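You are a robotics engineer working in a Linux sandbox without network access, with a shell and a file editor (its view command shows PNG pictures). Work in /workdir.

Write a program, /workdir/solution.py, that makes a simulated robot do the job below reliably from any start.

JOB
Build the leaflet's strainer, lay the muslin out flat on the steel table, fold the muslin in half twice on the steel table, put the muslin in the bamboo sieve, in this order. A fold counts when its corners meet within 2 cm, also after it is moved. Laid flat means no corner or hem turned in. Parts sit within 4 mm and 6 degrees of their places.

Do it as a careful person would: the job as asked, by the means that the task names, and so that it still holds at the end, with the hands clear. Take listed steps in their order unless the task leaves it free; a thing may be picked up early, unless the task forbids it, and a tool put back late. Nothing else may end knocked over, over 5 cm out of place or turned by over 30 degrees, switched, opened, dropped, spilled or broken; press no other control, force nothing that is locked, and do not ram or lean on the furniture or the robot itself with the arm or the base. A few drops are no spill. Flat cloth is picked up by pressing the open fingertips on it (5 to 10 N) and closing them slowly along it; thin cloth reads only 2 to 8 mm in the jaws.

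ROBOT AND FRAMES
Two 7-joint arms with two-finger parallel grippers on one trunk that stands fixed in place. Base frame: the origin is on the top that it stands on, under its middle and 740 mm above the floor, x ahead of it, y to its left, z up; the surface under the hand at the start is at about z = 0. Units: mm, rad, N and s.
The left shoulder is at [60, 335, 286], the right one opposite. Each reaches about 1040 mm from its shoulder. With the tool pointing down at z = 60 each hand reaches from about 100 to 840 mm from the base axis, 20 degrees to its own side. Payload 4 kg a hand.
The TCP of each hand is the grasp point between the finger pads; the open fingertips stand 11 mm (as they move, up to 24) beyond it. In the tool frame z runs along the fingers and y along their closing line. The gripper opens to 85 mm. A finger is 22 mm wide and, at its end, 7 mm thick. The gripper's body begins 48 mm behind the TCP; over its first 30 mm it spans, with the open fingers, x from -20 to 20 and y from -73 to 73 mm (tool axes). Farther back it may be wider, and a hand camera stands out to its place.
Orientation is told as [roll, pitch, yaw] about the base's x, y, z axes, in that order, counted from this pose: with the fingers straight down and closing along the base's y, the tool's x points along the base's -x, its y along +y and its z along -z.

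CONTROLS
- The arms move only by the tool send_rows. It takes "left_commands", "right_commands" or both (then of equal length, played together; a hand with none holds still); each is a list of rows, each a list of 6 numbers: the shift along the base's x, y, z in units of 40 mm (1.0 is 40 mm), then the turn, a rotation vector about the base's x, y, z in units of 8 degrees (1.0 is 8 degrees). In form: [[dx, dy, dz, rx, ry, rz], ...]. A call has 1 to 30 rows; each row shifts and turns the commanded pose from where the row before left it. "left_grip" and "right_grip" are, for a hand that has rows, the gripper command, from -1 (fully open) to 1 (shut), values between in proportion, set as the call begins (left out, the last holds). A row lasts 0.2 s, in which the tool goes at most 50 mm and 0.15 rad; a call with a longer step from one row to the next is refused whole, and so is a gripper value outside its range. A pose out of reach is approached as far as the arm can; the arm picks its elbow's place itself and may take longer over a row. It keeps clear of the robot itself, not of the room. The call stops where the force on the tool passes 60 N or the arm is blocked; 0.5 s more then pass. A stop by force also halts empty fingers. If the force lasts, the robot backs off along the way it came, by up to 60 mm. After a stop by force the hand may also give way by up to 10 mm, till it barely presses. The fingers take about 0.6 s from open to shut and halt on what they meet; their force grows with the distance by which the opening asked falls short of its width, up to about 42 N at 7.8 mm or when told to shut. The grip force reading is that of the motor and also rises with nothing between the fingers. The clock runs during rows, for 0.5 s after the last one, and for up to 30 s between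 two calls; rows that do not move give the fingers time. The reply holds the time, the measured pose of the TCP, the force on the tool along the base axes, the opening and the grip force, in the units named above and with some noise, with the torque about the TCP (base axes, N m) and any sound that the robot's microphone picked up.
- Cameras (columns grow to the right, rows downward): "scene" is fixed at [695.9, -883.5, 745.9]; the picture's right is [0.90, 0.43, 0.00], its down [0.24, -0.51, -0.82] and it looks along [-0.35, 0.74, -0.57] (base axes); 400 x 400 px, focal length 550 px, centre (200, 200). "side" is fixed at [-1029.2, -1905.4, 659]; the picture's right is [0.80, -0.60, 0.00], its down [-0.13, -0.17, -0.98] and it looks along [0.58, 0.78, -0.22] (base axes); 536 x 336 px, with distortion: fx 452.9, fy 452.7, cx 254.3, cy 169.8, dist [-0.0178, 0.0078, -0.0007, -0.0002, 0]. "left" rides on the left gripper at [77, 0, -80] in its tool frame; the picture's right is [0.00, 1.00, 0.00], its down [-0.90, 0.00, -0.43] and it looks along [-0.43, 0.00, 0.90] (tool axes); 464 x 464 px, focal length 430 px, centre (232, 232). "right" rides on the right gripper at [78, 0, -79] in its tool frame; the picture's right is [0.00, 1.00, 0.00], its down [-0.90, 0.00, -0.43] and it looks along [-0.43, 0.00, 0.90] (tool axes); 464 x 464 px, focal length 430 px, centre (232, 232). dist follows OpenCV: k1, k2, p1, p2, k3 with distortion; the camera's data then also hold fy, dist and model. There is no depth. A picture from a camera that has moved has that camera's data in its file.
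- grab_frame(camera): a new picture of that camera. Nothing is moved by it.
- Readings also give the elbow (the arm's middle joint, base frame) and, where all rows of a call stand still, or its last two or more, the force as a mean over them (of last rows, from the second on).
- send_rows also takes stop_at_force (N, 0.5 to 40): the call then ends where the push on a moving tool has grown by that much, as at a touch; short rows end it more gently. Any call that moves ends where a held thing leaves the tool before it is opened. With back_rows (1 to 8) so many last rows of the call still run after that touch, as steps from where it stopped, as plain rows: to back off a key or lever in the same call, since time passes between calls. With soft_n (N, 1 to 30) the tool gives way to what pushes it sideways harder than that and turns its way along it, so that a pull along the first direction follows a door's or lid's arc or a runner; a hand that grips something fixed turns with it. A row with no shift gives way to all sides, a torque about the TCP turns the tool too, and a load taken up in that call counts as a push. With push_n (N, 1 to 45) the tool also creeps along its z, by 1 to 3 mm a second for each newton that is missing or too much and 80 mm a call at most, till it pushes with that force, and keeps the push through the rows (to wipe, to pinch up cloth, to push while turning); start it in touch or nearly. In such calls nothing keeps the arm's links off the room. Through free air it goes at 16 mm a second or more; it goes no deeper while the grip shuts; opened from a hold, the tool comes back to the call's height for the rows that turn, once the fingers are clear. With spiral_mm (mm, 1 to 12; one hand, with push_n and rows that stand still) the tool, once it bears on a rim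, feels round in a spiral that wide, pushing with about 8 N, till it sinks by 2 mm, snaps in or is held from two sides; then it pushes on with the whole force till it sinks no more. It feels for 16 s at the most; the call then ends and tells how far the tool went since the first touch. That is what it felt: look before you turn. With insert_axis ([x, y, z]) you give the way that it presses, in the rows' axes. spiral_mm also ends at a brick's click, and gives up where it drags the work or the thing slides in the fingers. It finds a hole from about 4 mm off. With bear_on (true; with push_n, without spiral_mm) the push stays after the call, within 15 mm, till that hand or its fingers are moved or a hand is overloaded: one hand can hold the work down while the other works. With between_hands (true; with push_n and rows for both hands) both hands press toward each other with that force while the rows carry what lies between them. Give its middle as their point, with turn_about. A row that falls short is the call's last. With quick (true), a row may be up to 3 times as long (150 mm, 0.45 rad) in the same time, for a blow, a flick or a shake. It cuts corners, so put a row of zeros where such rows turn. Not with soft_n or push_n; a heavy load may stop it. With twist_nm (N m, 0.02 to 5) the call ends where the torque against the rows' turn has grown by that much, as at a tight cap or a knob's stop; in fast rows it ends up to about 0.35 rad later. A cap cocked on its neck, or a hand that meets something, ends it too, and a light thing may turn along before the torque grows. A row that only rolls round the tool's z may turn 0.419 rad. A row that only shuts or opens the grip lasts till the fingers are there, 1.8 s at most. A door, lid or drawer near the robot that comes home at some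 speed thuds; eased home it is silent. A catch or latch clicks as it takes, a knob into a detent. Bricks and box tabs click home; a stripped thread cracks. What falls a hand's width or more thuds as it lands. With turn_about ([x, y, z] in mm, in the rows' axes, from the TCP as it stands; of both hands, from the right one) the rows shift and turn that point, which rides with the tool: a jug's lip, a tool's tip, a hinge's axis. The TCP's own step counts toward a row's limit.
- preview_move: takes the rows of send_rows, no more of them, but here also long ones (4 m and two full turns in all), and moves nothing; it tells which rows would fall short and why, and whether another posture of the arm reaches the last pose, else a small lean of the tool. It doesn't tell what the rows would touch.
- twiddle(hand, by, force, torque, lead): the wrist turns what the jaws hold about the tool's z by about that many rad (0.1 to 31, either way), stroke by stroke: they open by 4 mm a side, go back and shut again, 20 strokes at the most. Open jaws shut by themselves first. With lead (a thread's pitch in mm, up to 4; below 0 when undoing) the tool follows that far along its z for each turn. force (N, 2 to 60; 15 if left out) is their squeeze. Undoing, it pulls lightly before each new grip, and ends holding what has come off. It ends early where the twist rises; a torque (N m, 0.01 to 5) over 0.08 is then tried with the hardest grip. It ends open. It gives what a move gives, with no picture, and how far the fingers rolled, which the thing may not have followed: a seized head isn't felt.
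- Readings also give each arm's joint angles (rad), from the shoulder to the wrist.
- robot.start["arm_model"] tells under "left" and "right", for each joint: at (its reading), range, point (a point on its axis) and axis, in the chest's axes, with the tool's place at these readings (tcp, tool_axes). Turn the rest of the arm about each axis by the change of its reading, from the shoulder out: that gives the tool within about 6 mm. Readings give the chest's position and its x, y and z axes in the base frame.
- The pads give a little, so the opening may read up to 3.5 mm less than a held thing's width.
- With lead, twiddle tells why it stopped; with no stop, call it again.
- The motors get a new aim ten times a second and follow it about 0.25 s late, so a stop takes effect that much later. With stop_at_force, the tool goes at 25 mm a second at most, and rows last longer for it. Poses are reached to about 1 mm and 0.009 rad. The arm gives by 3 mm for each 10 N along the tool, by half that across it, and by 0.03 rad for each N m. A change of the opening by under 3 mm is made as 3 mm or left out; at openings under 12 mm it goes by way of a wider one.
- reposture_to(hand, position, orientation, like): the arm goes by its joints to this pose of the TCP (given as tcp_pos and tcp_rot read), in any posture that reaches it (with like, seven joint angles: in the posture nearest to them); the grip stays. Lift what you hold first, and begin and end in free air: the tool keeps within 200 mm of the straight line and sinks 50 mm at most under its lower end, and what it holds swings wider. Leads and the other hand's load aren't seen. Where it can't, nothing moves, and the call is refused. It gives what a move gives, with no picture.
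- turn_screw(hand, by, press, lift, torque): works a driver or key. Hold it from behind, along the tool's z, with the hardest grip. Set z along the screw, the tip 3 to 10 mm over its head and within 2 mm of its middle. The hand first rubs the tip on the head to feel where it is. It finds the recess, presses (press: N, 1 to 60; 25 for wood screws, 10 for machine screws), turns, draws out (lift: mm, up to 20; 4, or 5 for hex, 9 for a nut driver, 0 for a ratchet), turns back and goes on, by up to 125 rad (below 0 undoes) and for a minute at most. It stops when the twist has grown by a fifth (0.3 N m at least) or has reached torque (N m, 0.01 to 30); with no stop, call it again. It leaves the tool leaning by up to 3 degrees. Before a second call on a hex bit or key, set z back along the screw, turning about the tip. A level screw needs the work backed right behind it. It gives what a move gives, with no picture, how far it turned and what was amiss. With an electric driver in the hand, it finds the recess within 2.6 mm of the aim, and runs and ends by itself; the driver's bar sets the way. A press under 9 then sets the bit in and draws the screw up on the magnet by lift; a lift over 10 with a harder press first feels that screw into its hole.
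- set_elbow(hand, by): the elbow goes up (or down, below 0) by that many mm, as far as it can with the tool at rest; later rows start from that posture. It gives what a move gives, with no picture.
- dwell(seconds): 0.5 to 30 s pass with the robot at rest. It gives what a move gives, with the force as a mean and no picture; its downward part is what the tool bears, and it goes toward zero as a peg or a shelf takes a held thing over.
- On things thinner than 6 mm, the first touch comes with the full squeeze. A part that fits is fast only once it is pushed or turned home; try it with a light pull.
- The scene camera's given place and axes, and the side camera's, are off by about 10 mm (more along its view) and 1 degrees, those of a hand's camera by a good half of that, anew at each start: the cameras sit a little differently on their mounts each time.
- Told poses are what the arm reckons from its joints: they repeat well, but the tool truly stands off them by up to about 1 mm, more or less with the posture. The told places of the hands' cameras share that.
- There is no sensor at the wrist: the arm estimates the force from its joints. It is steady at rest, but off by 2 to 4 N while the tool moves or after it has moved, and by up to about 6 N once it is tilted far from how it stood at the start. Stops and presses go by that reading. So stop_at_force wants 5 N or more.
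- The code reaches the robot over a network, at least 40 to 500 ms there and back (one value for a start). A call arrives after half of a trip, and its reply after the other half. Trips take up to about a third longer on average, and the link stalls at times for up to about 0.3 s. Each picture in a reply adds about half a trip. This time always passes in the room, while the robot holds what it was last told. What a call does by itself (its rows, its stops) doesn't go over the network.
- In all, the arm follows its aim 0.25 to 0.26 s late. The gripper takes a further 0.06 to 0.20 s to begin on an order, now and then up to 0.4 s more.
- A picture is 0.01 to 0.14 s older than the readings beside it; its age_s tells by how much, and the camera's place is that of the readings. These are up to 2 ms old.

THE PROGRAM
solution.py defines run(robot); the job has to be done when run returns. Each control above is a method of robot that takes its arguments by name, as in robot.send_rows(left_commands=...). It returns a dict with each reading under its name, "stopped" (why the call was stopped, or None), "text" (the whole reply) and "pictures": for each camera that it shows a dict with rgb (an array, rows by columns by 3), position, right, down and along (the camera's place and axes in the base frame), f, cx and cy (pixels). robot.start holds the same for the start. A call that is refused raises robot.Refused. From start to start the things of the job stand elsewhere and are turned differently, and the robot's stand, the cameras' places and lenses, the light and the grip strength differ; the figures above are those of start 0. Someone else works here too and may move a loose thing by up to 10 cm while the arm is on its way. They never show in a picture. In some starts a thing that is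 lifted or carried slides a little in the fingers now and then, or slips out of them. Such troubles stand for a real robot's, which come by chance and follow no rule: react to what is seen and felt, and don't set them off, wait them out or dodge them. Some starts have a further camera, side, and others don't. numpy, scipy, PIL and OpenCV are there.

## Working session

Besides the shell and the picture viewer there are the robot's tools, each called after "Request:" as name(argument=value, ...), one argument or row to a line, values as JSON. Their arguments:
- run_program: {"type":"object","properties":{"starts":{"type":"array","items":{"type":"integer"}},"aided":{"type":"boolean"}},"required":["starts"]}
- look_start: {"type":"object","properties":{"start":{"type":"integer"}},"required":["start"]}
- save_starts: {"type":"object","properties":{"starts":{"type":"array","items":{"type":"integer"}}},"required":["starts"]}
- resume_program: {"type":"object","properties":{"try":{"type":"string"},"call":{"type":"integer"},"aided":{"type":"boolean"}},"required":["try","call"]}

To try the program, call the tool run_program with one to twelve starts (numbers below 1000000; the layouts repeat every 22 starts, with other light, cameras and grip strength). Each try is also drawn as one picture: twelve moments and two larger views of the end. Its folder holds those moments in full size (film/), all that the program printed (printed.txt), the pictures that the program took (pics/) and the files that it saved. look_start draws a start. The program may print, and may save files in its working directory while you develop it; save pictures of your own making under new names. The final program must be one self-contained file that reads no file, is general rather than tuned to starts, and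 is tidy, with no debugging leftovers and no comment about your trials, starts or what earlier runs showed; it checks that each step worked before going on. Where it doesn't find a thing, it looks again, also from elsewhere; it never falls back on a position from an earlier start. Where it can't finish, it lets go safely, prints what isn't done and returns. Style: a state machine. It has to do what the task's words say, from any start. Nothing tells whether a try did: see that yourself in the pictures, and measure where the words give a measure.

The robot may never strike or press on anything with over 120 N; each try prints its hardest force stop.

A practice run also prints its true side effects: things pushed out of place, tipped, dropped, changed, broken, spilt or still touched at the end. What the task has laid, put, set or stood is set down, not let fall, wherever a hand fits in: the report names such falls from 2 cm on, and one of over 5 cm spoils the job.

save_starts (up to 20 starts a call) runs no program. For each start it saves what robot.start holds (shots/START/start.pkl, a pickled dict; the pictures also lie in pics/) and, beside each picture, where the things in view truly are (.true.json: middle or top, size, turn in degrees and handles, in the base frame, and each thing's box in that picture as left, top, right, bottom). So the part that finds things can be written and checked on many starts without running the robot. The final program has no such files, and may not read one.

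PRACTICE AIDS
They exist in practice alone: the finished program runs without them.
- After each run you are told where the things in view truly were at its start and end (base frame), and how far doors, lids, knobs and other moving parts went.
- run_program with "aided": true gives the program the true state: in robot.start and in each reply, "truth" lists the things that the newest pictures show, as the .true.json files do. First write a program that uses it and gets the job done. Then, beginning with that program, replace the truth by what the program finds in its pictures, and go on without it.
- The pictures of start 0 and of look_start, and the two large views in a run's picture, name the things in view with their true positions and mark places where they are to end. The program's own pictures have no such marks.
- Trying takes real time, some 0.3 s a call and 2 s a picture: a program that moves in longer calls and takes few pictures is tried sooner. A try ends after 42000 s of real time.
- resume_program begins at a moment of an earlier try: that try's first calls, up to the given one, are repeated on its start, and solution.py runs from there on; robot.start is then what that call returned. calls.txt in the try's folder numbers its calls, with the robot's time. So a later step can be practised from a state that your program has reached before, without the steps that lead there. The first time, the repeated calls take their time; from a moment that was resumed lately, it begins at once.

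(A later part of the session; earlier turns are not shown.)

```bash
cd /workdir && cat src/20_vision.py src/30_outline.py
```

```text
# ---------------------------------------------------------------- pictures

@dataclass(frozen=True)
class Grid:
    """A map of the table top: rows run along x, columns along y."""
    low: tuple
    high: tuple
    cell: float

    @cached_property
    def points(self):
        spans = [np.arange(a, b, self.cell) for a, b in zip(self.low, self.high)]
        return np.stack(np.meshgrid(*spans, indexing="ij"), axis=-1)

    def pixel(self, points):
        return ((np.asarray(points)[..., :2] - self.low) / self.cell)[..., ::-1]

    def place(self, pixels):
        return np.asarray(pixels)[..., ::-1] * self.cell + self.low


ROOM = Grid((-100, -620), (800, 700), 3.0)


def sample(image, pixels):
    """The image's values at an array (n, m, 2) of pixels, and 0 outside it."""
    pixels = np.clip(pixels, -1e4, 1e4).astype(np.float32)
    return cv2.remap(image.astype(np.float32), pixels[..., 0], pixels[..., 1], cv2.INTER_LINEAR)


class View:
    """A hand camera's picture, with that camera's mounting error and, once known, its colour cast."""

    def __init__(self, picture, hand, mount, cast=None):
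        self.hand, self.mount, self.known_cast = hand, mount, cast
        self.rgb = np.asarray(picture["rgb"], np.float32)
        self.told_place = np.array(picture["position"], float)
        self.told_axes = np.array([picture["right"], picture["down"], picture["along"]], float).T
        self.focal, self.centre = picture["f"], np.array([picture["cx"], picture["cy"]]) - 0.5
        self.clear = np.zeros(self.rgb.shape[:2], np.uint8)
        self.clear[2:-2, 2:-2] = 1

    def camera(self, mount=None):
        mount = self.mount if mount is None else mount
        return self.told_place + self.told_axes @ mount[:3], self.told_axes @ axes_of(mount)

    def project(self, points, mount=None):
        place, axes = self.camera(mount)
        local = (np.asarray(points) - place) @ axes
        return self.centre + self.focal * local[..., :2] / np.maximum(local[..., 2:], 1.0)

    def rays(self, pixels):
        return unit(at_height((np.asarray(pixels) - self.centre) / self.focal, 1.0) @ self.camera()[1].T)

    def hide(self, points):
        """Leaves out what a solid with these corners covers."""
        place, axes = self.camera()
        ahead = points[(points - place) @ axes[:, 2] > 15]
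        if len(ahead) > 2:
            cv2.fillConvexPoly(self.clear, cv2.convexHull(self.project(ahead).astype(np.int32)), 0)

    def from_above(self, image, grid, z):
        """The image laid on the plane at height z, and where on it the camera has a clear view."""
        pixels = self.project(at_height(grid.points, z))
        seen = sample(self.clear, pixels) > 0.99
        return sample(image, pixels) * seen, seen

    @cached_property
    def cast(self):
        """The steel's colour in this picture."""
        logs = np.log(cv2.GaussianBlur(self.rgb, (0, 0), 1.0) + 1)
        red, yellow = logs[..., 0] - logs[..., 1], logs[..., 1] - logs[..., 2]
        grey = (self.clear > 0) & (logs[..., 1] > 4) & (self.rgb.max(axis=2) < 245)
        counts, reds, yellows = np.histogram2d(red[grey], yellow[grey], 50, [(-0.2, 0.14), (-0.26, 0.14)])
        i, j = np.unravel_index(cv2.GaussianBlur(counts, (0, 0), 2).argmax(), counts.shape)
        return np.exp([reds[i:i + 2].mean(), 0, -yellows[j:j + 2].mean()])

    @cached_property
    def balanced(self):
        """The picture, coloured so that the steel is grey."""
        return self.rgb / np.float32(self.cast if self.known_cast is None else self.known_cast)

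    @cached_property
    def tint(self):
        """How much redder and how much yellower each pixel is than the steel."""
        r, g, b = cv2.split(np.log(cv2.GaussianBlur(self.balanced, (0, 0), 0.8) + 8))
        return r - g, g - b

    @cached_property
    def warmth(self):
        """Red against blue, little changed by shade."""
        r, _, b = cv2.split(cv2.GaussianBlur(self.balanced, (0, 0), 0.6))
        return (r - b) / (r + b + 250)


def finger_boxes(opening):
    """The room that the two fingers take, in the hand's frame."""
    return [((-15, 15), ((opening / 2 - 3) * side, (opening / 2 + thickness) * side), (opening / 7 + low, 45))
            for side in (-1, 1) for thickness, low in ((20, -27), (45, 0))]


# ---------------------------------------------------------------- rigid parts

@dataclass(frozen=True)
class Shape:
    name: str
    boxes: tuple               # each as its spans along x, y and z
    period: float              # the turn after which it looks the same
    warm: int = 1              # 1 where it is redder than the steel, -1 where it is bluer
    coloured: Callable = None  # tells from a pixel's tint whether it may be of this part

    @cached_property
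    def size(self):
        return np.ptp(np.vstack([box_corners(box) for box in self.boxes]), axis=0)


PAN = Shape("pan", (((-120, 120), (-95, 95), (0, 75)),), 180, -1,
            lambda red, yellow: red + yellow < -0.35)
SIEVE = Shape("sieve", (((-108, 108), (-108, 108), (0, 42)),), 90, 1,
              lambda red, yellow: (red > 0.08) & (red < 0.4) & (yellow > 0.27) & (yellow > red))
BATTEN = Shape("batten", (((-121, 121), (-7.5, 7.5), (0.5, 17)), ((121, 133.5), (-11.5, 11.5), (0.5, 25)),
                          ((-133.5, -121), (-11.5, 11.5), (0.5, 25))), 180, 1,
               lambda red, yellow: (red > 0.2) & (yellow < red + 0.06))
LEAFLET = Shape("leaflet", (((0, 8), (-210, 210), (0, 297)), ((0, 165), (-160, 160), (90, 200))), 360)
LEAFLET_LEAN = 26

ON_A_TOP = pose(300, 300, 0.01, 60, 0.01, 0.01)     # how far a fit may change each part of a pose
ANYHOW = pose(30, 30, 10, 15, 5, 0.01)
MOUNT_PLAY = pose(6, 6, 8, 0.7, 0.7, 0.7)


@dataclass(eq=False)
class Thing:
    shape: Shape
    pose: np.ndarray
    play: np.ndarray = field(default_factory=ON_A_TOP.copy)
    seen: float = 0.0   # how much of its outline was in view: 1 is once round
    match: float = 0.0  # the share of that which lay on an edge in the picture

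    @property
    def found(self):
        return self.seen > 0.45 and self.match > 0.6

    def solids(self, margin=0.0):
        return [to_base(self.pose, box_corners(np.array(box) + [-margin, margin])) for box in self.shape.boxes]


def outline_points(thing, view):
    """Points of the thing's silhouette in its own frame, and their outward normals in the picture."""
    corners = [box_corners(box) for box in thing.shape.boxes]
    pixels = [view.project(to_base(thing.pose, c)).astype(np.float32) for c in corners]
    hulls = [cv2.convexHull(p, returnPoints=False)[:, 0] for p in pixels]
    points, normals = [], []
    for k, hull in enumerate(hulls):
        others = [pixels[j][hulls[j]] for j in range(len(hulls)) if j != k]
        for a, b in zip(hull, np.roll(hull, -1)):
            edge = corners[k][b] - corners[k][a]
            count = int(min(length(edge) / 3, length(pixels[k][b] - pixels[k][a]) / 2.5))
            along = corners[k][a] + np.outer((np.arange(count) + 1) / (count + 1), edge)
            normal = -across(unit(pixels[k][b] - pixels[k][a]))
            for point, pixel in zip(along, view.project(to_base(thing.pose, along))):
                if all(cv2.pointPolygonTest(other, tuple(pixel), True) < -2 for other in others):
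                    points.append(point)
                    normals.append(normal)
    return np.reshape(points, (-1, 3)), np.reshape(normals, (-1, 2))


def find_edges(thing, view, reach):
    """Pairs the silhouette's points with the colour edges found within `reach` pixels of them."""
    points, normals = outline_points(thing, view)
    if not len(points):
        return points, normals, normals, 0.0, 0.0
    steps = np.arange(-reach - 1, reach + 1.01, 0.25)
    places = to_base(thing.pose, points)
    pixels = view.project(places)
    strides = normals * np.maximum(1, 330 / length(places - view.told_place))[:, None]
    lines = pixels[:, None] + steps[:, None] * strides[:, None]
    visible = sample(view.clear, lines).min(axis=1) > 0.99
    profile = sample(view.warmth, lines) * thing.shape.warm
    drop = profile[:, :-8] - profile[:, 8:]
    peak = (drop * (1 - 0.4 * np.abs(steps[4:-4]) / reach)).argmax(axis=1)
    height = drop[np.arange(len(drop)), peak]
    near = np.abs(np.arange(drop.shape[1]) - peak[:, None]) <= 8
    weights = np.maximum(drop - 0.5 * height[:, None], 0) * near + 1e-12
    offsets = weights @ steps[4:-4] / weights.sum(axis=1)
    good = visible & (height > 0.014)
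    found = pixels + offsets[:, None] * strides
    return points[good], normals[good], found[good], visible.mean(), (good & (np.abs(offsets) < 1.6)).mean()


def fit(things, views, reaches=(14, 7, 4, 3), calibrate=False):
    """Moves the things, and with `calibrate` the cameras' mounts too, till the outlines fit the pictures."""
    mounts = {view.hand: view.mount for view in views} if calibrate else {}
    unknowns = [thing.pose for thing in things] + list(mounts.values())
    first = np.array([thing.pose for thing in things] + [pose() for _ in mounts])
    play = np.array([thing.play for thing in things] + [MOUNT_PLAY for _ in mounts])

    def misfit(change, edges, reach):
        values = first + change.reshape(-1, 6) * play
        mount_of = dict(zip(mounts, values[len(things):]))
        errors = np.concatenate([
            ((view.project(to_base(values[k], points), mount_of.get(view.hand)) - found) * normals).sum(axis=1)
            for k, view, (points, normals, found, _, _) in edges])
        return np.concatenate([errors / (1 + (4 * errors / reach) ** 2) ** 0.35, 2 * change])

    for reach in reaches:
        edges = [(k, view, find_edges(thing, view, reach)) for k, thing in enumerate(things) for view in views]
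        change = least_squares(misfit, ((unknowns - first) / play).ravel(), args=(edges, reach),
                               x_scale="jac", max_nfev=12).x
        for unknown, value in zip(unknowns, first + change.reshape(-1, 6) * play):
            unknown[:] = value
    for thing in things:
        seen, hit = np.sum([find_edges(thing, view, 3)[3:] for view in views], axis=0)
        thing.seen, thing.match = seen, hit / (seen + 1e-9)


def candidates(shape, views, z=0.0, count=3):
    """The likeliest places, by colour and size, of a part that stands at height z."""
    votes, seen = np.zeros((2,) + ROOM.points.shape[:2], np.float32)
    for view in views:
        colour, clear = view.from_above(shape.coloured(*view.tint), ROOM, z + shape.boxes[0][2][1])
        votes += (2 * colour - 1) * clear
        seen += clear
    votes /= np.maximum(seen, 1)
    half = np.array([shape.size[0], np.ptp(shape.boxes[0][1])]) / 2
    offsets = Grid((-180, -180), (181, 181), ROOM.cell).points
    yaws, scores = np.arange(0, shape.period, 3.0), []
    for yaw in yaws:
        beyond = (np.abs(offsets @ axes_of(pose(yaw=yaw))[:2, :2]) - half).max(axis=-1)
        inside, rim = (beyond < 0) & (beyond > -30), (beyond > 5) & (beyond < 20)
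        scores.append(cv2.filter2D(votes, -1, (inside / inside.sum() - rim / rim.sum()) / 2,
                                   borderType=cv2.BORDER_CONSTANT))
    best, turn, things = np.max(scores, axis=0), np.argmax(scores, axis=0), []
    while len(things) < count and best.max() > 0.35:
        cell = np.unravel_index(best.argmax(), best.shape)
        things.append(Thing(shape, pose(*ROOM.points[cell], z, yaws[turn[cell]])))
        local = to_local(things[-1].pose, at_height(ROOM.points, z))[..., :2]
        best[(np.abs(local) < half * [1.5, 1] + 14).all(axis=-1)] = 0
    return things


def find(shape, views, z=0.0, play=ON_A_TOP):
    """All parts of this shape that the views show standing at height z."""
    things = []
    for thing in candidates(shape, views, z):
        thing.play = play
        fit([thing], views)
        if thing.found and all(length((thing.pose - other.pose)[:2]) > 15 for other in things):
            things.append(thing)
    return things


# ---------------------------------------------------------------- the room

def pale(red, yellow):
    return (np.abs(red) < 0.12) & (np.abs(yellow) < 0.22)


# Rows across the leaflet's lower drawings: how far up its face, from where to where, and the colour.
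LEAFLET_PRINT = (
    (10, -200, 200, pale), (22, -148, -52, SIEVE.coloured), (25, 110, 200, pale), (44, 85, 148, PAN.coloured),
    (70, -205, -162, pale), (70, -148, -52, SIEVE.coloured), (70, -40, 30, pale), (70, 70, 135, SIEVE.coloured),
    (90, 42, 162, SIEVE.coloured), (90, 170, 205, pale), (114, -148, -52, SIEVE.coloured),
    (114, 65, 130, SIEVE.coloured), (134, 10, 200, pale))


def mapped(views, coloured, z=0.0):
    """For each place at height z, the share of the views of it that show this colour."""
    maps = [view.from_above(coloured(*view.tint), ROOM, z) for view in views]
    return sum(colour for colour, _ in maps) / np.maximum(sum(np.float32(seen) for _, seen in maps), 1)


def find_leaflet(views):
    """The leaflet, by its drawings."""
    maps = [mapped(views, coloured, up * np.cos(np.radians(LEAFLET_LEAN))) for up, _, _, coloured in LEAFLET_PRINT]
    offsets = Grid((-240, -240), (241, 241), ROOM.cell)
    best, leaflet = 0.7 * len(maps), None
    for yaw in np.arange(-30, 30.1, 1.5):
        face, score = pose(yaw=yaw, pitch=LEAFLET_LEAN), 0.0
        for colour, (up, start, end, _) in zip(maps, LEAFLET_PRINT):
            a, b = np.round(offsets.pixel(to_base(face, [[0, start, up], [0, end, up]]))).astype(int)
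            row = cv2.line(np.zeros(offsets.points.shape[:2], np.float32), a, b, 1.0)
            score = score + cv2.filter2D(colour, -1, row / row.sum(), borderType=cv2.BORDER_CONSTANT)
        score = cv2.GaussianBlur(score, (0, 0), 1)
        if score.max() > best:
            face[:2] = ROOM.points[np.unravel_index(score.argmax(), score.shape)]
            best, leaflet = score.max(), Thing(LEAFLET, face)
    return leaflet


def find_table(views):
    """The steel top's far edge (x), and its right and its left edge (y)."""
    steel = mapped(views, lambda red, yellow: (np.abs(red) < 0.07) & (np.abs(yellow) < 0.24)) > 0.4
    steel = cv2.morphologyEx(steel.astype(np.uint8), cv2.MORPH_OPEN, np.ones((6, 6), np.uint8))
    xs, ys = ROOM.points[steel.sum(axis=1) > 25, 0, 0], ROOM.points[0, steel.sum(axis=0) > 25, 1]
    return (xs.max(), ys.min(), ys.max()) if len(xs) and len(ys) else None


# ---------------------------------------------------------------- the muslin's outline

FINE = Grid((-20, -340), (700, 520), 1.5)


@dataclass
class Tip:
    """A place where the outline comes to a point."""
    place: np.ndarray
    outward: np.ndarray
    angle: float
    index: int


@dataclass
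class Outline:
    points: np.ndarray   # 2 mm apart, anticlockwise
    hidden: np.ndarray   # those of them beyond which no camera could see

    @cached_property
    def area(self):
        return cv2.contourArea(self.points)

    @cached_property
    def middle(self):
        moments = cv2.moments(self.points)
        return np.array([moments["m10"], moments["m01"]]) / moments["m00"]

    @cached_property
    def box(self):
        """The corners of the smallest rectangle round it, anticlockwise, with a long side first."""
        corners = cv2.boxPoints(cv2.minAreaRect(self.points)).astype(float)
        corners = corners[np.argsort(heading((corners - corners.mean(axis=0)).T))]
        return np.roll(corners, -length(np.diff(corners[:3], axis=0)).argmax(), axis=0)

    @cached_property
    def size(self):
        return length(np.diff(self.box[:3], axis=0))

    def depth(self, point):
        """How far inside the outline a point lies."""
        return cv2.pointPolygonTest(self.points, tuple(map(float, point[:2])), True)

    @cached_property
    def tips(self):
        behind, ahead = (unit(sum(np.roll(self.points, way * k, axis=0) - self.points for k in range(8, 22)))
                         for way in (1, -1))
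        angles = (heading(behind.T) - heading(ahead.T)) % 360
        sharpest = np.min([np.roll(angles, k) for k in range(-11, 12)], axis=0)
        return [Tip(self.points[k].astype(float), -unit(behind[k] + ahead[k]), angles[k], k)
                for k in np.flatnonzero((angles == sharpest) & (angles < 155))]

    def stretch(self, first, second):
        """The outline's points from one tip on to another."""
        return np.roll(self.points, -first.index, axis=0)[:(second.index - first.index) % len(self.points) + 1]


def find_cloth(views, room):
    """The outline of what is warm in colour in every view of it and has a sharp edge, unlike the steel's reflections."""
    x, y = FINE.points.transpose(2, 0, 1)
    on_table = (x < room.wall - 10) & (y < room.left_edge - 6)
    maps, proofs = [], 0
    for view in views:
        for solid in room.solids():
            view.hide(solid)
        glare = cv2.GaussianBlur(view.rgb[..., 0], (0, 0), 0.8) > 246
        maps.append(view.from_above(np.maximum(view.warmth, np.where(glare, 0.06, -1)), FINE, 2))
        proofs = proofs + view.from_above(2 - glare, FINE, 2)[0]
    seen = on_table & (proofs > 1.5)
    warmth = np.min([np.where(clear, warm, 1) for warm, clear in maps], axis=0) * seen
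    disc = cv2.getStructuringElement(cv2.MORPH_ELLIPSE, (9, 9))
    smooth = cv2.GaussianBlur(warmth, (0, 0), 1)
    contrast = np.max([cv2.morphologyEx(cv2.GaussianBlur(warm, (0, 0), 1), cv2.MORPH_GRADIENT, disc)
                       * cv2.erode(np.uint8(clear), disc, iterations=2) for warm, clear in maps], axis=0)
    best, core = 3.0, None
    for level in np.arange(0.015, 0.061, 0.005):
        patches = cv2.morphologyEx(np.uint8((smooth > level) & (smooth < 0.13)), cv2.MORPH_OPEN, np.ones((3, 3)))
        for rim in cv2.findContours(patches, cv2.RETR_EXTERNAL, cv2.CHAIN_APPROX_NONE)[0]:
            score = (np.minimum(contrast[rim[:, 0, 1], rim[:, 0, 0]], 0.06) - 0.025).sum()
            if score > best and cv2.contourArea(rim) * FINE.cell ** 2 > 2500:
                best, core = score, cv2.fillPoly(np.zeros_like(patches), [rim], 1)
    if core is None:
        return None
    high, low = cv2.dilate(smooth, disc), cv2.erode(smooth, disc)
    edge = (2 * warmth > high + low) & (high - low > 0.025)
    cloth = (cv2.dilate(core, disc) & edge) | cv2.erode(core, np.ones((3, 3)))
    rim = max(cv2.findContours(cloth, cv2.RETR_EXTERNAL, cv2.CHAIN_APPROX_NONE)[0], key=len)[:, 0]
    points = gaussian_filter1d(FINE.place(rim), 1.2, axis=0, mode="wrap")
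    run = np.cumsum(length(points - np.roll(points, 1, axis=0)))
    points = np.column_stack([np.interp(np.arange(0, run[-1], 2), run, v, period=run[-1]) for v in points.T])
    hidden = sample(cv2.erode(np.uint8(seen), disc), FINE.pixel(points)[None])[0] < 0.5
    return Outline(np.float32(points), points[hidden])


def hem_beyond(view, point, outward, reach):
    """How far beyond the point the outermost sharp edge lies in a close view, or None. The steel's reflections are blurred."""
    steps = np.arange(-reach, reach, 0.3)
    lines = point + steps[:, None] * outward + np.arange(-8.5, 9, 0.5)[:, None, None] * across(outward)
    pixels = view.project(at_height(lines, 2))
    colours = sample(np.sqrt(view.balanced), pixels).reshape(7, 5, -1, 3).mean(axis=1)
    colours += 2 * (colours - colours.mean(axis=2, keepdims=True))
    fine, coarse = (gaussian_filter1d(colours, width, axis=1, order=1) for width in (2, 9))
    visible = cv2.erode(sample(view.clear, pixels), np.ones((1, 15))).reshape(7, 5, -1).min(axis=1) > 0.99
    found = []
    for sharpness in (length(fine) - length(coarse)) * visible:
        peaks, _ = find_peaks(sharpness, height=max(0.15, 0.2 * sharpness.max()))
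        found.extend(steps[peaks[-1:]])
    if len(found) > 3 and np.sort(np.abs(found - np.median(found)))[3] < 3:
        return np.median(found)
    return None
```

```bash
cd /workdir && cat src/50_strainer.py src/shim.py src/x_build.py; cat tools/mk.sh tools/st.py tools/lg.sh; cat tmp/r_fold.py; ls tools tmp runs | head -150
```

```text
# ---------------------------------------------------------------- the strainer

# Where the leaflet puts the parts, in the pan's frame.
SEATS = {BATTEN: (pose(0, -55, 66), pose(0, 55, 66)), SIEVE: (pose(0, 0, 83),)}
GRIPPED_WIDTH = {BATTEN: (12, 18), SIEVE: (4.5, 11)}
PART_OPENING = 32
# Views of the table (x, y, yaw, tilt), for the left and the right camera together.
LOOKOUTS = (((510, 290, 150, 0), (400, -280, 240, 10)), ((240, 270, 150, 25), (330, -20, 270, 10)))
MORE_LOOKOUTS = (((560, 200, 210, 0), (200, -250, 210, 30)), ((220, 60, 180, 25), (530, -400, 180, 0)))


def lookout(x, y, yaw, tilt):
    return eye_pose((x, y, 0), 540, yaw, tilt)


def holds_of(shape):
    """The ways to grip a part, as the hand's pose in its frame."""
    for flip, pitch in itertools.product((0, 180), (0, 10, -10, 20, -20, 28, -28)):
        tips = 24 * np.cos(np.radians(pitch)) + 11 * abs(np.sin(np.radians(pitch)))
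        if shape is BATTEN:
            yield from (pose(x, 0, tips + 3, flip, pitch) for x in (0, 20, -20, 40, -40))
        else:
            yield from (pose(*103.5 * direction(wall), tips + 11, wall + 90 + flip, pitch) for wall in range(0, 360, 90))


def balls_of(thing, holder):
    """Balls along a part's lower edges, in the frame of the hand that holds it."""
    x, y, _ = thing.shape.size / 2 - 8
    points = [(a, b, 12) for a in np.linspace(-x, x, 7) for b in np.linspace(-y, y, int(y / 30) + 2)]
    return np.column_stack([to_local(holder, to_base(thing.pose, points)), np.full(len(points), 12)])


class Strainer:
    """Finds the pan, the battens and the sieve, and puts them together."""

    def __init__(self, arms, room):
        self.arms, self.room = arms, room
        self.pan = self.leaflet = None
        self.parts = {BATTEN: [], SIEVE: []}

    def sweep(self, lookouts):
        return [view for pair in lookouts
                for view in self.arms.look_from({hand: lookout(*where) for hand, where in zip(HANDS, pair)})]

    def survey(self):
        """Learns how the cameras sit, from the pan and the sieve, and where the leaflet and the table's edges are."""
        arms = self.arms
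        for hand, where in zip(HANDS, LOOKOUTS[0]):
            arms.mounts[hand][:] = 0
            arms.reposture(hand, lookout(*where))
        views = self.sweep(LOOKOUTS)
        marks = candidates(SIEVE, views, count=1) + candidates(PAN, views, count=1)
        if len(marks) < 2:
            raise Setback("the pan or the sieve is not in view")
        for turn, distance in ((-80, 340), (0, 440), (80, 340)):
            views += arms.look_from({
                hand: arms.viewpoint(hand, at_height(mark.pose, mark.shape.size[2]), distance,
                                     180 + SIDE[hand] * turn + np.arange(-30, 31, 15), (0, 12, 25, 35))
                for hand, mark in zip(HANDS, marks)})
        fit(marks, views, (26, 20, 14, 7, 4, 3), calibrate=True)
        if min(mark.match for mark in marks) < 0.7:
            raise Setback("the pictures of the pan and the sieve do not agree")
        self.pan = marks[1]
        arms.casts = {hand: np.median([view.cast for view in views if view.hand == hand], axis=0) for hand in HANDS}
        self.leaflet = find_leaflet(views) or find_leaflet(views + self.sweep(MORE_LOOKOUTS))
        if self.leaflet is None:
            raise Setback("the leaflet is not in view")
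        for view in views:
            view.hide(self.leaflet.solids(8)[0])
        table = find_table(views)
        if table is None:
            raise Setback("the steel table is not in view")
        self.room.wall, self.room.right_edge, self.room.left_edge = table
        self.room.things = [self.leaflet, self.pan]

    def inspect_pan(self):
        """Measures the pan and whatever lies on it."""
        self.arms.park("left")
        top = at_height(self.pan.pose, 75)
        views = [self.arms.look_at("right", top - [0, 45, 0], 370, [270], [tilt]) for tilt in (0, 52)]
        for shape in (SIEVE, BATTEN):
            found = find(shape, views, SEATS[shape][0][2], ANYHOW)
            self.parts[shape] = [part for part in found if part.pose[2] > 40 and length(part.pose[:2] - top[:2]) < 110]
            for part, view in itertools.product(self.parts[shape], views):
                for solid in part.solids():
                    view.hide(solid)
            if self.parts[SIEVE]:
                break
        pan = Thing(PAN, self.pan.pose.copy())
        fit([pan], views, (7, 4, 3))
        note('panfit', pan.pose, pan.seen, pan.match)
        if pan.match < 0.55 or length(pan.pose - self.pan.pose) > 12:
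            self.pan = (candidates(PAN, self.sweep(LOOKOUTS), count=1) or [self.pan])[0]
            raise Setback("the pan is not where it was")
        self.pan = pan
        self.update_room()

    def find_loose_parts(self):
        """Looks over the table for the parts that are not on the pan."""
        views, loose = [], {}
        for lookouts in (LOOKOUTS, MORE_LOOKOUTS):
            for view in self.sweep(lookouts):
                for solid in (self.leaflet.solids(8)[0], self.pan.solids(18)[0]):
                    view.hide(solid)
                views.append(view)
            loose = {shape: find(shape, views)[:len(seats) - len(self.parts[shape])] for shape, seats in SEATS.items()}
            if all(len(self.parts[shape] + loose[shape]) == len(seats) for shape, seats in SEATS.items()):
                break
        for shape in SEATS:
            self.parts[shape] += loose[shape]
        self.update_room()

    def update_room(self):
        self.room.things = [self.leaflet, self.pan] + self.parts[BATTEN] + self.parts[SIEVE]

    def sits(self, part, seat):
        off = part.pose - placed(self.pan.pose, seat)
        return length(off[:2]) < 3 and abs(off[2]) < 3.5 and abs(wrap(off[3], part.shape.period)) < 3

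    def free_seats(self, shape):
        return [seat for seat in SEATS[shape] if not any(self.sits(part, seat) for part in self.parts[shape])]

    def plan(self, part, seat, hands=HANDS):
        """The easiest way to bring the part to its seat: the cost, the hand, its hold and the seat, turned to suit."""
        def cost(hand, p, ignore):
            tight = max(0, 8 - self.room.clearance(hand_balls(p, PART_OPENING), ignore))
            return max(strain(hand, p), strain(hand, p + pose(z=max(40, 140 - p[2])))) ** 3 + tight / 8

        plans = []
        for hand, hold in itertools.product(hands, holds_of(part.shape)):
            pick = unwound(hand, placed(part.pose, hold))
            awkward = cost(hand, pick, [part]) + abs(hold[4]) / 200 + abs(hold[0]) / 150 * (part.shape is BATTEN)
            for turned in (seat - pose(yaw=hold[3]), seat - pose(yaw=hold[3] + 180)):
                put = unwound(hand, placed(placed(self.pan.pose, turned), hold))
                plans.append((awkward + cost(hand, put, [part, self.pan] + self.parts[BATTEN]) + abs(put[3] - pick[3]) / 900,
                              hand, hold, turned))
        return min(plans, key=lambda plan: plan[0])

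    def add(self, shape):
        """Puts one more part of this shape in its place."""
        self.find_loose_parts()
        seats = self.free_seats(shape)
        parts = [part for part in self.parts[shape] if not any(self.sits(part, seat) for seat in SEATS[shape])]
        if not parts:
            raise Setback(f"no loose {shape.name} is in view")
        pairings = [[(part, self.plan(part, seat)) for part, seat in zip(parts, order)] for order in itertools.permutations(seats)]
        pairing = min(pairings, key=lambda pairs: sum(plan[0] for _, plan in pairs))
        part, (_, hand, hold, seat) = min(pairing, key=lambda pair: pair[0].pose[0] - 10 * pair[0].pose[2])
        self.arms.park(OTHER[hand])
        grasp = self.pick(hand, part, hold)
        try:
            self.seat(hand, part, grasp, seat)
        except Slipped:
            raise
        except Setback:
            self.put_back(hand, part, grasp)
            raise

    def pick(self, hand, part, hold):
        arms, yaw = self.arms, part.pose[3]
        fit([part], [arms.look_at(hand, part.pose[:3], 330, yaw + np.array([60, 90, 120, 240, 270, 300]))])
        grasp = unwound(hand, placed(part.pose, hold))
        arms.travel({hand: grasp + pose(z=75)}, PART_OPENING)
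        close_up = Thing(part.shape, part.pose.copy(), pose(4, 4, 0.01, 2, 0.01, 0.01))
        fit([close_up], [arms.look(hand)], (6, 4, 3))
        if min(part.match, close_up.match) < 0.4 or length(close_up.pose - part.pose) > 5:
            raise Setback(f"the {part.shape.name} is not where it was")
        arms.move({hand: grasp + pose(z=40)}, rest=0)
        if arms.move({hand: grasp}, step=5, stop_at_force=12):
            raise Setback(f"the fingers met something above the {part.shape.name}")
        arms.grip([hand], 0, rest=1)
        self.check_grip(hand, part)
        return grasp

    def check_grip(self, hand, part):
        low, high = GRIPPED_WIDTH[part.shape]
        if not low < self.arms.opening(hand) < high:
            raise Slipped(f"the {part.shape.name} is not between the fingers")

    def carry(self, hand, part, grasp, goal):
        arms = self.arms
        up = arms.pose(hand)
        up[2] = max(goal[2], up[2] + 30)
        arms.move({hand: up}, step=35)
        arms.move(arms.route({hand: goal}, load=balls_of(part, grasp), ignore=[part]), step=35, rest=2)
        self.check_grip(hand, part)
        arms.check_arrival({hand: goal})

    def measure_held(self, hand, part, grasp):
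        """Looks with the other camera where the held part and the pan under it are."""
        arms, watcher = self.arms, OTHER[hand]
        expected = placed(arms.pose(hand), seen_from(grasp, part.pose))
        view = arms.look_at(watcher, at_height(expected, 110), 420, [180 + 90 * SIDE[watcher]], [45])
        arms.park(watcher)
        along = direction(arms.pose(hand)[3])
        slides = [(other.pose - expected)[:2] @ along for other in candidates(part.shape, [view], expected[2])]
        play = pose(*(0.1 + 20 * np.abs(along)), 3, 0.05, 5, 5 if part.shape is SIEVE else 0.01)
        guesses = [Thing(part.shape, expected + pose(*slide * along), play)
                   for slide in [0] + slides if abs(slide) < 110]
        for guess in guesses:
            fit([guess], [view], (16, 10, 5, 3))
        held = max(guesses, key=lambda guess: guess.match)
        for solid in held.solids():
            view.hide(solid)
        pan = Thing(PAN, self.pan.pose.copy(), pose(3, 0.1, 0.01, 0.05, 0.01, 0.01))
        fit([pan], [view], (4, 3))
        note('held', [(g.pose, round(g.match, 2)) for g in guesses], 'expected', expected, 'pan', pan.pose[:2], pan.match, true('sieve'))
        if pan.match < 0.35 or held.match < 0.45:
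            raise Setback(f"the pan or the held {part.shape.name} is not where it was")
        return held, pan

    def seat(self, hand, part, grasp, seat):
        """Lowers the part into its seat, and feels for the notches if it stops short of them."""
        arms = self.arms
        hover = placed(placed(self.pan.pose, seat), seen_from(part.pose, grasp)) + pose(z=50)
        self.carry(hand, part, grasp, unwound(hand, hover))
        held, pan = self.measure_held(hand, part, grasp)
        goal = placed(placed(pan.pose, seat), seen_from(held.pose, arms.pose(hand)))
        goal[3] = arms.pose(hand)[3] + wrap(goal[3] - arms.pose(hand)[3])
        for above in (22, 14):
            arms.move({hand: goal + pose(z=above)}, step=15)
        arms.check_arrival({hand: goal + pose(z=above)})
        touched = arms.move({hand: goal - pose(z=2)}, step=3, stop_at_force=8)
        note('touched', hand, goal, touched, arms.pose(hand) - goal, arms.force(hand), true('sieve'))
        if part.shape is BATTEN and arms.pose(hand)[2] > goal[2] + 3:
            arms.shift([hand], (0, 0, 0), push_n=8, spiral_mm=4, insert_axis=[0, 0, -1])
            note('spiral', arms.pose(hand) - goal, true('sieve'))
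        self.let_go(hand)

    def put_back(self, hand, part, grasp):
        self.arms.park(OTHER[hand])
        self.carry(hand, part, grasp, grasp + pose(z=110))
        self.arms.move({hand: grasp + pose(z=20)})
        self.arms.move({hand: grasp}, step=4, stop_at_force=9)
        self.let_go(hand)

    def let_go(self, hand):
        self.arms.grip([hand], PART_OPENING, rest=1)
        self.arms.shift([hand], (0, 0, 70), step=25)

# ---- practice shim
import re, pickle, time, builtins, traceback, sys
np.set_printoptions(precision=1,suppress=True,linewidth=250)
_f=open('log.txt','w'); _T0=time.time()
class Spy:
    n=0; t=0; truth={}
    def __init__(s,r):
        s.r=r; s.Refused=r.Refused; s.start=r.start
        if 'left_tcp_pos' not in s.start: s.start=r.dwell(seconds=0.5)
        s.last=s.start
    def __getattr__(s,name):
        def call(**k):
            r=getattr(s.r,name)(**k); Spy.n+=1
            if r.get('truth'): Spy.truth=r['truth']
            if name=='grab_frame':
                fr=sys._getframe(1).f_locals.get('self')
                pickle.dump(dict(r,arms={a:b for a,b in s.last.items() if a!='pictures'},mounts=getattr(fr,'mounts',None),casts=getattr(fr,'casts',{})),open(f'p{Spy.n:03d}.pkl','wb'))
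            elif 'left_tcp_pos' in r:
                s.last=r; Spy.t=r['t']
                extra=[l for l in r['text'].split('\n') if not l.startswith(('left_','right_','t:','chest','left joints','right joints')) and 'as much as was asked' not in l]
                if extra or name!='send_rows': note('   !',name,str(extra)[:260])
            return r
        return call
def note(*a): builtins.print(f'[{Spy.n} t{Spy.t:.0f} r{time.time()-_T0:.0f}]',*[round(float(x),2) if isinstance(x,(float,np.floating)) else re.sub(r'(\.\d\d)\d+',r'\1',re.sub(r'np.float\d+|array|\n','',str(x))) for x in a],file=_f,flush=True)
def true(name):
    return [(t['centre'],t['yaw'],t['tilt']) if name!='muslin' else (np.array(t['own_corners'],int).tolist(),t['top_z'],t['lies_open'],sorted(round(float(length(np.subtract(a,b)))) for a,b in itertools.combinations(t['own_corners'],2))) for t in Spy.truth if name in t['name'] and 'centre' in t]
def build(robot):
    room=Room(); arms=Arms(robot,room); S=Strainer(arms,room)
    S.survey(); note('survey',arms.mounts,S.leaflet.pose,room.wall,room.right_edge,room.left_edge)
    for it in range(9):
        try:
            S.inspect_pan(); note('pan',S.pan.pose,S.pan.match,[(p.pose,round(p.match,2)) for k in SEATS for p in S.parts[k]],true('pan'),true('sieve'))
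            if not S.free_seats(SIEVE): break
            S.add(BATTEN if S.free_seats(BATTEN) and not S.parts[SIEVE] else SIEVE)
        except Setback as e:
            note('SETBACK',e)
            for h in HANDS:
                if arms.pose(h)[2]<200: S.let_go(h)
    pickle.dump(dict(mounts=arms.mounts,casts=arms.casts,leaflet=S.leaflet.pose,pan=S.pan.pose,sieve=S.parts[SIEVE][0].pose,table=(room.wall,room.right_edge,room.left_edge)),open('state.pk','wb'))
    arms.park(*HANDS); note('BUILT')
    return room,arms,S
#!/bin/bash
cd /workdir; cat src/[1-7]*.py src/shim.py "$@" > solution.py; python3 -c "import solution"
# writes tmp/st.py: restore(robot) for the given run dirs (picked by the true leaflet + mounts are per start, so key on joint/time)
import sys,pickle,numpy as np,re
out={}
for d in sys.argv[1:]:
    d,call=d.split(':')
    st=pickle.load(open(f'runs/{d}/state.pk','rb'))
    t=float([l for l in open(f'runs/{d}/calls.txt') if l.startswith(call+' ')][0].split()[1])
    cv=lambda v:{k:cv(x) for k,x in v.items()} if isinstance(v,dict) else np.array(v).tolist()
    out[t]=cv(st)
open('tmp/st.py','w').write(f'STATES={out!r}\n'+'''
def restore(robot):
    st=STATES[min(STATES,key=lambda t:abs(t-robot.r.start.get('t',robot.start['t']-1)))]
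    pickle.dump(st,open('state.pk','wb'))
    room=Room(); room.wall,room.right_edge,room.left_edge=st['table']
    room.things=[Thing(s,np.array(st[s.name])) for s in (LEAFLET,PAN,SIEVE)]
    arms=Arms(robot,room); arms.mounts={h:np.array(m) for h,m in st['mounts'].items()}; arms.casts={h:np.array(m) for h,m in st.get('casts',{}).items()}
    arms.last_yaw={h:unwound(h,arms.pose(h))[3] for h in HANDS}
    S=Strainer(arms,room); S.leaflet,S.pan=room.things[:2]; S.parts[SIEVE]=room.things[2:]
    return room,arms,S
''')
#!/bin/bash
# compact log
cat "$1/log.txt" | sed -E 's/np\.float64//g; s/array//g; s/\.0([],) ])/\1/g; s/ +/ /g; s/, /,/g; s/\[ /[/g; s/-0\. /0 /g; s/\. / /g' | grep -v "reposture_to \[\]" | cut -c1-${2:-260}
def run(robot):
  try:
    room,arms,S=restore(Spy(robot)); STYLE['snap']=1
    sieve=room.things[2]; room.things[2]=Thing(SIEVE_WALLS,sieve.pose)
    M=Muslin(arms,room); M.place=np.array([356,46.])
    M.look()
    M.halve((1,3),dict(side=16,opening=50,open=36,slack=2,to=(330,60),yaw=0)); M.look()
    M.stow(sieve,dict(by=180,side=20,inset=10,opening=40,roll=4,z=8,tilt=0,slack=3,open=26,limit=7))
    arms.park('left'); arms.look_at('right',at_height(sieve.pose,90),370,[270],[0]); note(true('muslin')); arms.park(*HANDS)
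  except Exception as e: note(traceback.format_exc()); print('EXC',e)
runs:
003_start0
004_start0
005_start0
005_start1
005_start13
005_start20
005_start4
005_start8
006_start0
007_start11
007_start16
007_start21
007_start8
008_start1
008_start12
008_start14
008_start15
008_start17
008_start2
008_start20
008_start3
008_start7
008_start9
009_start0
009_start1
009_start11
009_start14
009_start16
009_start2
009_start20
009_start9
010_start0
010_start1
010_start11
010_start14
010_start20
010_start9
011_start1
011_start10
011_start12
011_start13
011_start15
011_start2
011_start3
011_start4
011_start5
011_start6
011_start7
011_start8
012_start8
013_start0
013_start1
013_start10
013_start11
013_start14
013_start16
013_start17
013_start20
013_start3
013_start9
014_start14
015_start10
016_start14
017_start14
018_start14
019_start14
020_start14
021_start14
022_start14
023_start14
024_start14
025_start14

tmp:
40_old.py
60_old.py
l.txt
o1.txt
o2.txt
r.py
r_fold.py
s.py
sc0.png
sc12.png
st.py
t.py
v.png
v2.png

tools:
col.py
fake.py
grip.py
lg.sh
lib.py
looks.py
mk.sh
mont.py
moved.py
pk.py
st.py
summ.py
t2.py
t3.py
t_plan.py
t_rigid.py
zoom.py
```

```bash
cd /workdir && for r in 014_start14 015_start10 022_start14 023_start14 024_start14 025_start14; do echo "== $r"; ls runs/$r | tr '\n' ' ' | cut -c1-200; echo; tools/lg.sh runs/$r 200 | head -24; done
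```

```text
== 014_start14
calls.txt film film.png log.txt p002.pkl p003.pkl p009.pkl p011.pkl p013.pkl p016.pkl p018.pkl p019.pkl p025.pkl p027.pkl p029.pkl p032.pkl p034.pkl p035.pkl pics printed.txt solution.py state.pk 

[3 t328 r439] LOOK 2 92554 [316.9 308.8] [288.1 105.1] [([[294,-120,13],[476,104,20],[281,323,1],[80,96,1]],20,0.94)]
[3 t328 r439] depths [-25,-4,-19,-1]
[7 t336 r454] stroke 0.01 left [415.6 102.8 25.1 269.4 0.1 0.2] [-1 -0.3 1.1] [0.2 -1.9 10.4]
[9 t337 r462] [441.7 103.5 25 268.1 0.2 -0.2] [-4.1 0.1 3.2] [([[307,-113,12],[496,106,20],[301,316,1],[83,97,2]],20,0.93)]
[11 t339 r471] [468.5 101.8 24.8 266.1 -0.1 -0.1] [-3.1 -0.2 3.7] [([[313,-108,12],[506,104,20],[310,311,1],[87,98,3]],20,0.9)]
[13 t341 r479] [494.9 102.6 24.9 264.4 -0.3 0.1] [-4 -0.6 4.2] [([[314,-110,12],[508,104,20],[309,312,1],[86,98,2]],20,0.91)]
[16 t344 r491] [([[302,-115,11],[505,103,18],[295,316,1],[79,99,1]],18,0.92)]
[19 t348 r494] LOOK 2 90955 [311.7 307 ] [290 102.8] [([[302,-115,11],[505,103,18],[295,316,1],[79,99,1]],18,0.92)]
[19 t348 r494] depths [-7,-3,-5,-8]
[23 t355 r509] stroke 0.05 left [292.4 265.1 25.9 181.2 -6.8 0.1] [-0.7 -0.4 4.5] [0.1 -1.4 11.2]
[25 t357 r517] [292.9 282.9 26 180.7 -8.6 0.2] [-0.2 -1.9 6.7] [([[299,-113,8],[506,112,18],[292,333,1],[78,108,3]],18,0.96)]
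[27 t358 r525] [292.7 301 26.3 181.1 -10.4 0 ] [-0.4 -2.2 5.3] [([[298,-107,5],[496,126,19],[290,346,1],[86,122,2]],19,0.92)]
[29 t360 r532] [294.2 318 26.4 180.7 -12.2 0.1] [-1.2 -5.5 6.2] [([[297,-99,3],[484,139,19],[284,357,15],[98,138,2]],19,0.86)]
[32 t363 r542] [([[297,-110,8],[492,125,18],[283,332,1],[89,118,1]],18,0.89)]
[35 t367 r545] LOOK 2 87455 [317.9 308.6] [289.7 110.2] [([[297,-110,8],[492,125,18],[283,332,1],[89,118,1]],18,0.89)]
[35 t367 r545] depths [-1,-18,-2,-30]
== 015_start10
calls.txt film film.png log.txt p002.pkl p003.pkl pics printed.txt solution.py state.pk 

[3 t387 r464] LOOK 2 95196 [316.4 315.6] [264.7 48.1] [([[425,191,1],[129,193,3],[97,-99,1],[408,-111,1]],18,0.95)]
[3 t387 r464] depths [-3,-12,-9,-27]
[3 t387 r465] Traceback (most recent call last): File "solution.py",line 1300,in run M.smooth(c-(2*m+40)*u,c+15*u,c-270*u) ~~~~~~~~^^^^^^^^^^^^^^^^^^^^^^^^^^^^^ File "solution.py",line 1244,in smooth 
== 022_start14
calls.txt film film.png log.txt p003.pkl p004.pkl p007.pkl p008.pkl p012.pkl p013.pkl p015.pkl p016.pkl p018.pkl p019.pkl p023.pkl p024.pkl p027.pkl p028.pkl p030.pkl p031.pkl p035.pkl p036.pkl p039.p

[4 t419 r9] LOOK 2 48478 [321.2 158.4] [355.8 46.9] [([[298,-117,4],[513,107,4],[517,108,16],[305,-113,12]],16,0.5,[11,13,303,306,310,314])]
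[4 t419 r12] FOLD 1.08 3 (('right','left'),(270,90)) [185.8 -13.5] {'side': 16,'bite': 46,'opening': 36,'short': 48,'z': 8,'tilt': 25,'sweep': 65,'rise': -3,'arc': 0.37,'open': 30,'slack': 2} {'right'
[8 t430 r19] near hems {'right': (-0.79),'left': (-4.99)}
[10 t435 r30] pressed [((-0.02),(8)),((-0.06),(9.1))]
[11 t436 r38] closed [((0.97),(9)),((1.23),(10.5))]
[11 t436 r38] pinched [1.9,2.4]
[13 t436 r40] held [([[304,-110,6],[497,100,4],[501,99,17],[321,-101,3]],24,0.46,[14,19,267,269,285,287])]
[16 t440 r69] far hems {'right': (2.60),'left': None} [([[446,30,28],[497,100,4],[502,100,16],[457,45,47]],64,0.26,[13,27,78,80,90,90])]
[19 t442 r83] down [([[459,45,11],[502,98,3],[510,92,12],[479,62,15]],31,0.26,[13,27,43,44,69,69])]
[24 t448 r105] up [([[500,88,13],[547,144,3],[555,138,13],[526,101,10]],27,0.26,[14,29,47,48,74,74])]
[28 t457 r112] LOOK 2 24818 [162.4 161.1] [446.8 141.7] [([[500,88,13],[547,144,3],[555,138,13],[526,101,10]],27,0.26,[14,29,47,48,74,74])]
[28 t457 r120] STOW [(6.22),(1.33),(0.64),(4.16)] (('right','left'),(270,90)) {'right': ([383.3,-384.6,122 ,90.6,-12 ,-6 ]),'left': ([381.9,-251.3,122 ,270.6,-12 ,6 ])}
[31 t469 r127] near hems {'right': (1.30),'left': (1.00)}
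[33 t474 r143] pressed [((1.80),(8.8)),((-0.32),(8.9))]
[34 t479 r181] closed [((3.19),(9.9)),((1.47),(9.4))]
[34 t479 r181] pinched [2.4,3.5]
[36 t479 r184] held [([[516,97,8],[548,154,1],[560,147,6],[536,116,11]],22,0.23,[15,28,40,41,66,67])]
[39 t488 r232] hanging [([[256,-285,88],[264,-264,230],[270,-239,230],[237,-399,314]],324,0.13,[26,144,150,161,184,254])]
[42 t493 r265] down [([[262,-281,87],[313,-269,88],[343,-252,88],[385,-396,104]],149,0.23,[34,52,86,147,151,169])]
[46 t496 r276] up [([[262,-281,87],[313,-269,88],[343,-252,88],[379,-396,98]],148,0.24,[34,52,86,143,149,164])]
[51 t517 r290] [([[262,-281,87],[313,-269,88],[343,-252,88],[379,-396,98]],148,0.24,[34,52,86,143,149,164])]
== 023_start14
calls.txt film film.png log.txt p003.pkl p004.pkl p007.pkl p008.pkl p012.pkl p013.pkl p015.pkl p016.pkl p018.pkl p019.pkl p023.pkl p024.pkl p026.pkl p027.pkl p029.pkl p030.pkl p034.pkl p035.pkl p037.p

[4 t419 r10] LOOK 2 48455 [320.9 158.2] [355.9 46.8] [([[298,-117,4],[513,107,4],[517,108,16],[305,-113,12]],16,0.5,[11,13,303,306,310,314])]
[4 t419 r11] FOLD 1.09 1 (('left','right'),(270,90)) [524.6 103.2] {'side': 27,'bite': 28,'opening': 40,'roll': 3,'short': 30,'z': 10,'tilt': 25,'sweep': 40,'rise': 0,'arc': 0.37,'open': 26,'slack': 2
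[8 t429 r18] near hems {'left': (-0.79),'right': (1.00)}
[10 t433 r25] pressed [((-0.80),(8.6)),((-1.41),(8.2))]
[11 t434 r31] closed [((0.89),(8)),((0.58),(7.8))]
[11 t434 r31] pinched [1.9,1.9]
[13 t434 r33] held [([[303,-100,4],[517,114,4],[513,111,11],[311,-97,11]],19,0.47,[9,11,290,295,298,303])]
[16 t439 r59] far hems {'left': (-0.99),'right': (0.80)} [([[307,-102,4],[351,73,21],[346,-54,53],[318,-100,9]],64,0.25,[12,70,79,131,177,181])]
[19 t441 r71] down [([[306,-103,3],[340,61,21],[328,-71,21],[317,-104,6]],30,0.24,[11,38,43,133,167,168])]
[24 t446 r84] up [([[304,-103,3],[328,60,15],[300,-100,16],[315,-104,4]],24,0.25,[11,14,20,162,165,165])]
[27 t452 r88] LOOK 2 23527 [158.3 156.3] [303.5 1 ] [([[304,-103,3],[328,60,15],[300,-100,16],[315,-104,4]],24,0.25,[11,14,20,162,165,165])]
[27 t452 r97] STOW [(4.22),(3.54),(1.75),(5.10)] (('right','left'),(90,270)) {'right': ([397.4,-387 ,122.5,258.6,36 ,18 ]),'left': ([396.1,-253.6,123.2,108.6,24 ,-18 ])}
[30 t467 r106] near hems {'right': (0.70),'left': (0.70)}
[32 t471 r118] pressed [((-0.51),(7.4)),((-1.05),(9.7))]
[33 t473 r124] closed [((1.68),(9.2)),((0.84),(11.2))]
[33 t473 r124] pinched [7.3,2.4]
[35 t473 r126] held [([[314,-93,2],[332,64,20],[310,-91,12],[326,-94,3]],25,0.22,[11,12,19,157,159,159])]
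[37 t479 r164] hanging [([[267,-396,162],[233,-399,209],[255,-388,173],[265,-409,180]],329,0.07,[18,22,24,44,44,58])]
[40 t484 r198] down [([[284,-397,88],[309,-399,94],[282,-389,97],[291,-407,89]],120,0.22,[12,12,20,22,26,29])]
[44 t488 r212] up [([[283,-398,88],[307,-400,94],[281,-390,97],[290,-407,89]],112,0.24,[11,12,19,21,25,28])]
[48 t498 r217] [([[283,-398,88],[307,-400,94],[281,-390,97],[290,-407,89]],112,0.24,[11,12,19,21,25,28])]
== 024_start14
calls.txt film film.png log.txt p003.pkl p004.pkl p009.pkl p010.pkl p012.pkl p016.pkl p017.pkl p019.pkl p020.pkl p022.pkl p023.pkl p027.pkl p028.pkl p030.pkl p032.pkl p033.pkl p036.pkl p037.pkl p040.p

[4 t418 r8] LOOK 2 48448 [321.5 158 ] [355.9 46.9] [([[298,-117,4],[513,107,4],[517,108,16],[305,-113,12]],16,0.5,[11,13,303,306,310,314])]
[4 t418 r8] HALVE 0.39 (([241.3,-69 ,0 ,45 ,0 ,0 ]),(158.04),(321.52)) (('left','right'),(90,90)) {'side': 16,'opening': 50,'open': 36,'slack': 2,'to': (330,60),'yaw': 0} {'left': ([306.8,92.8,25.8,13
[7 t426 r19] pressed [((-1.96),(8.6)),((-2.12),(8))]
[8 t432 r47] closed [((1.13),(9.4)),((0.97),(11.1))]
[8 t432 r47] pinched [3.5,3.2]
[10 t432 r49] held [([[312,-98,3],[492,109,5],[502,92,11],[321,-97,10]],27,0.44,[11,21,262,268,269,274])]
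[12 t437 r75] hanging [([[202,-3,16],[222,34,4],[228,-7,21],[195,-12,25]],174,0.07,[15,27,34,44,45,57])]
[17 t444 r108] up [([[252,-7,8],[267,47,2],[272,-19,1],[257,-13,13]],25,0.27,[9,20,24,56,62,66])]
[20 t449 r111] LOOK 2 25403 [173.8 162 ] [323.8 66.7] [([[252,-7,8],[267,47,2],[272,-19,1],[257,-13,13]],25,0.27,[9,20,24,56,62,66])]
[20 t449 r118] STOW [inf,(5.50),(2.51),inf] (('right','left'),(270,270)) {'right': ([399.7,-391.7,123 ,72.6,-30 ,-18 ]),'left': ([396.8,-246.9,123.1,108.6,24 ,-24 ])}
[23 t461 r124] near hems {'right': (7.00),'left': (1.60)}
[25 t465 r134] pressed [((-1.01),(9)),((-1.09),(9))]
[26 t466 r142] closed [((1.08),(11.6)),((1.30),(10.6))]
[26 t466 r142] pinched [2.7,2.7]
[28 t466 r145] held [([[273,-11,9],[284,45,2],[292,-21,1],[279,-17,14]],29,0.23,[10,19,23,57,63,66])]
[30 t473 r189] hanging [([[253,-398,183],[277,-346,185],[275,-411,196],[252,-406,191]],329,0.06,[11,24,29,57,65,66])]
[33 t478 r233] down [([[296,-398,91],[309,-340,88],[317,-413,88],[295,-403,93]],124,0.23,[5,25,26,60,65,73])]
[37 t483 r253] up [([[296,-398,91],[309,-340,88],[317,-413,88],[293,-402,93]],112,0.27,[5,26,27,60,64,73])]
[40 t494 r259] [([[296,-398,91],[309,-340,88],[317,-413,88],[293,-402,93]],112,0.27,[5,26,27,60,64,73])]
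== 025_start14
calls.txt film film.png log.txt p002.pkl p009.pkl p010.pkl p018.pkl p019.pkl p027.pkl p028.pkl p036.pkl p037.pkl p045.pkl p047.pkl p054.pkl p056.pkl p064.pkl p065.pkl p071.pkl p075.pkl p076.pkl p083.p

[9 t387 r84] VAR 2 36 14 w 1.6 held 0 hang None [308,446,309,'z',(1),'top',17] -> [302,438,303,'z',(1),'top',17]
[15 t418 r181] ! dwell []
[18 t422 r191] VAR 2 36 14 w 1.6 held 25.5 hang None [302,438,303,'z',(1),'top',17] -> [297,432,300,'z',(1),'top',17]
[27 t438 r216] VAR 1 36 36 w 1.6 held 0 hang None [304,423,297,'z',(17),'top',17] -> [301,417,295,'z',(16),'top',16]
[33 t469 r295] ! dwell []
[36 t472 r303] VAR 1 36 36 w 1.6 held 25.6 hang None [301,417,295,'z',(16),'top',16] -> [297,409,290,'z',(15),'top',15]
[42 t508 r436] ! dwell []
[45 t510 r445] VAR 1 50 45 w 2.4 held 25.6 hang None [297,409,290,'z',(15),'top',15] -> [282,383,270,'z',(5),'top',19]
[54 t526 r469] VAR 0 36 30 w 1.6 held 0 hang None [308,435,282,'z',(10),'top',19] -> [307,430,282,'z',(2),'top',20]
[61 t561 r584] ! dwell []
[64 t564 r591] VAR 2 40 45 w 1.9 held 20.5 hang None [266,430,301,'z',(1),'top',20] -> [264,426,300,'z',(1),'top',19]
[75 t582 r647] VAR 1 36 120 w 1.6 held 6.5 hang (135,(13)) [279,385,264,'z',(6),'top',19] -> [75,159,34,'z',(3),'top',35]
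[87 t603 r683] VAR 2 36 120 w 0 held 6.5 hang (243,(1)) [34,102,156,'z',(1),'top',35] -> [35,109,161,'z',(1),'top',44]
```

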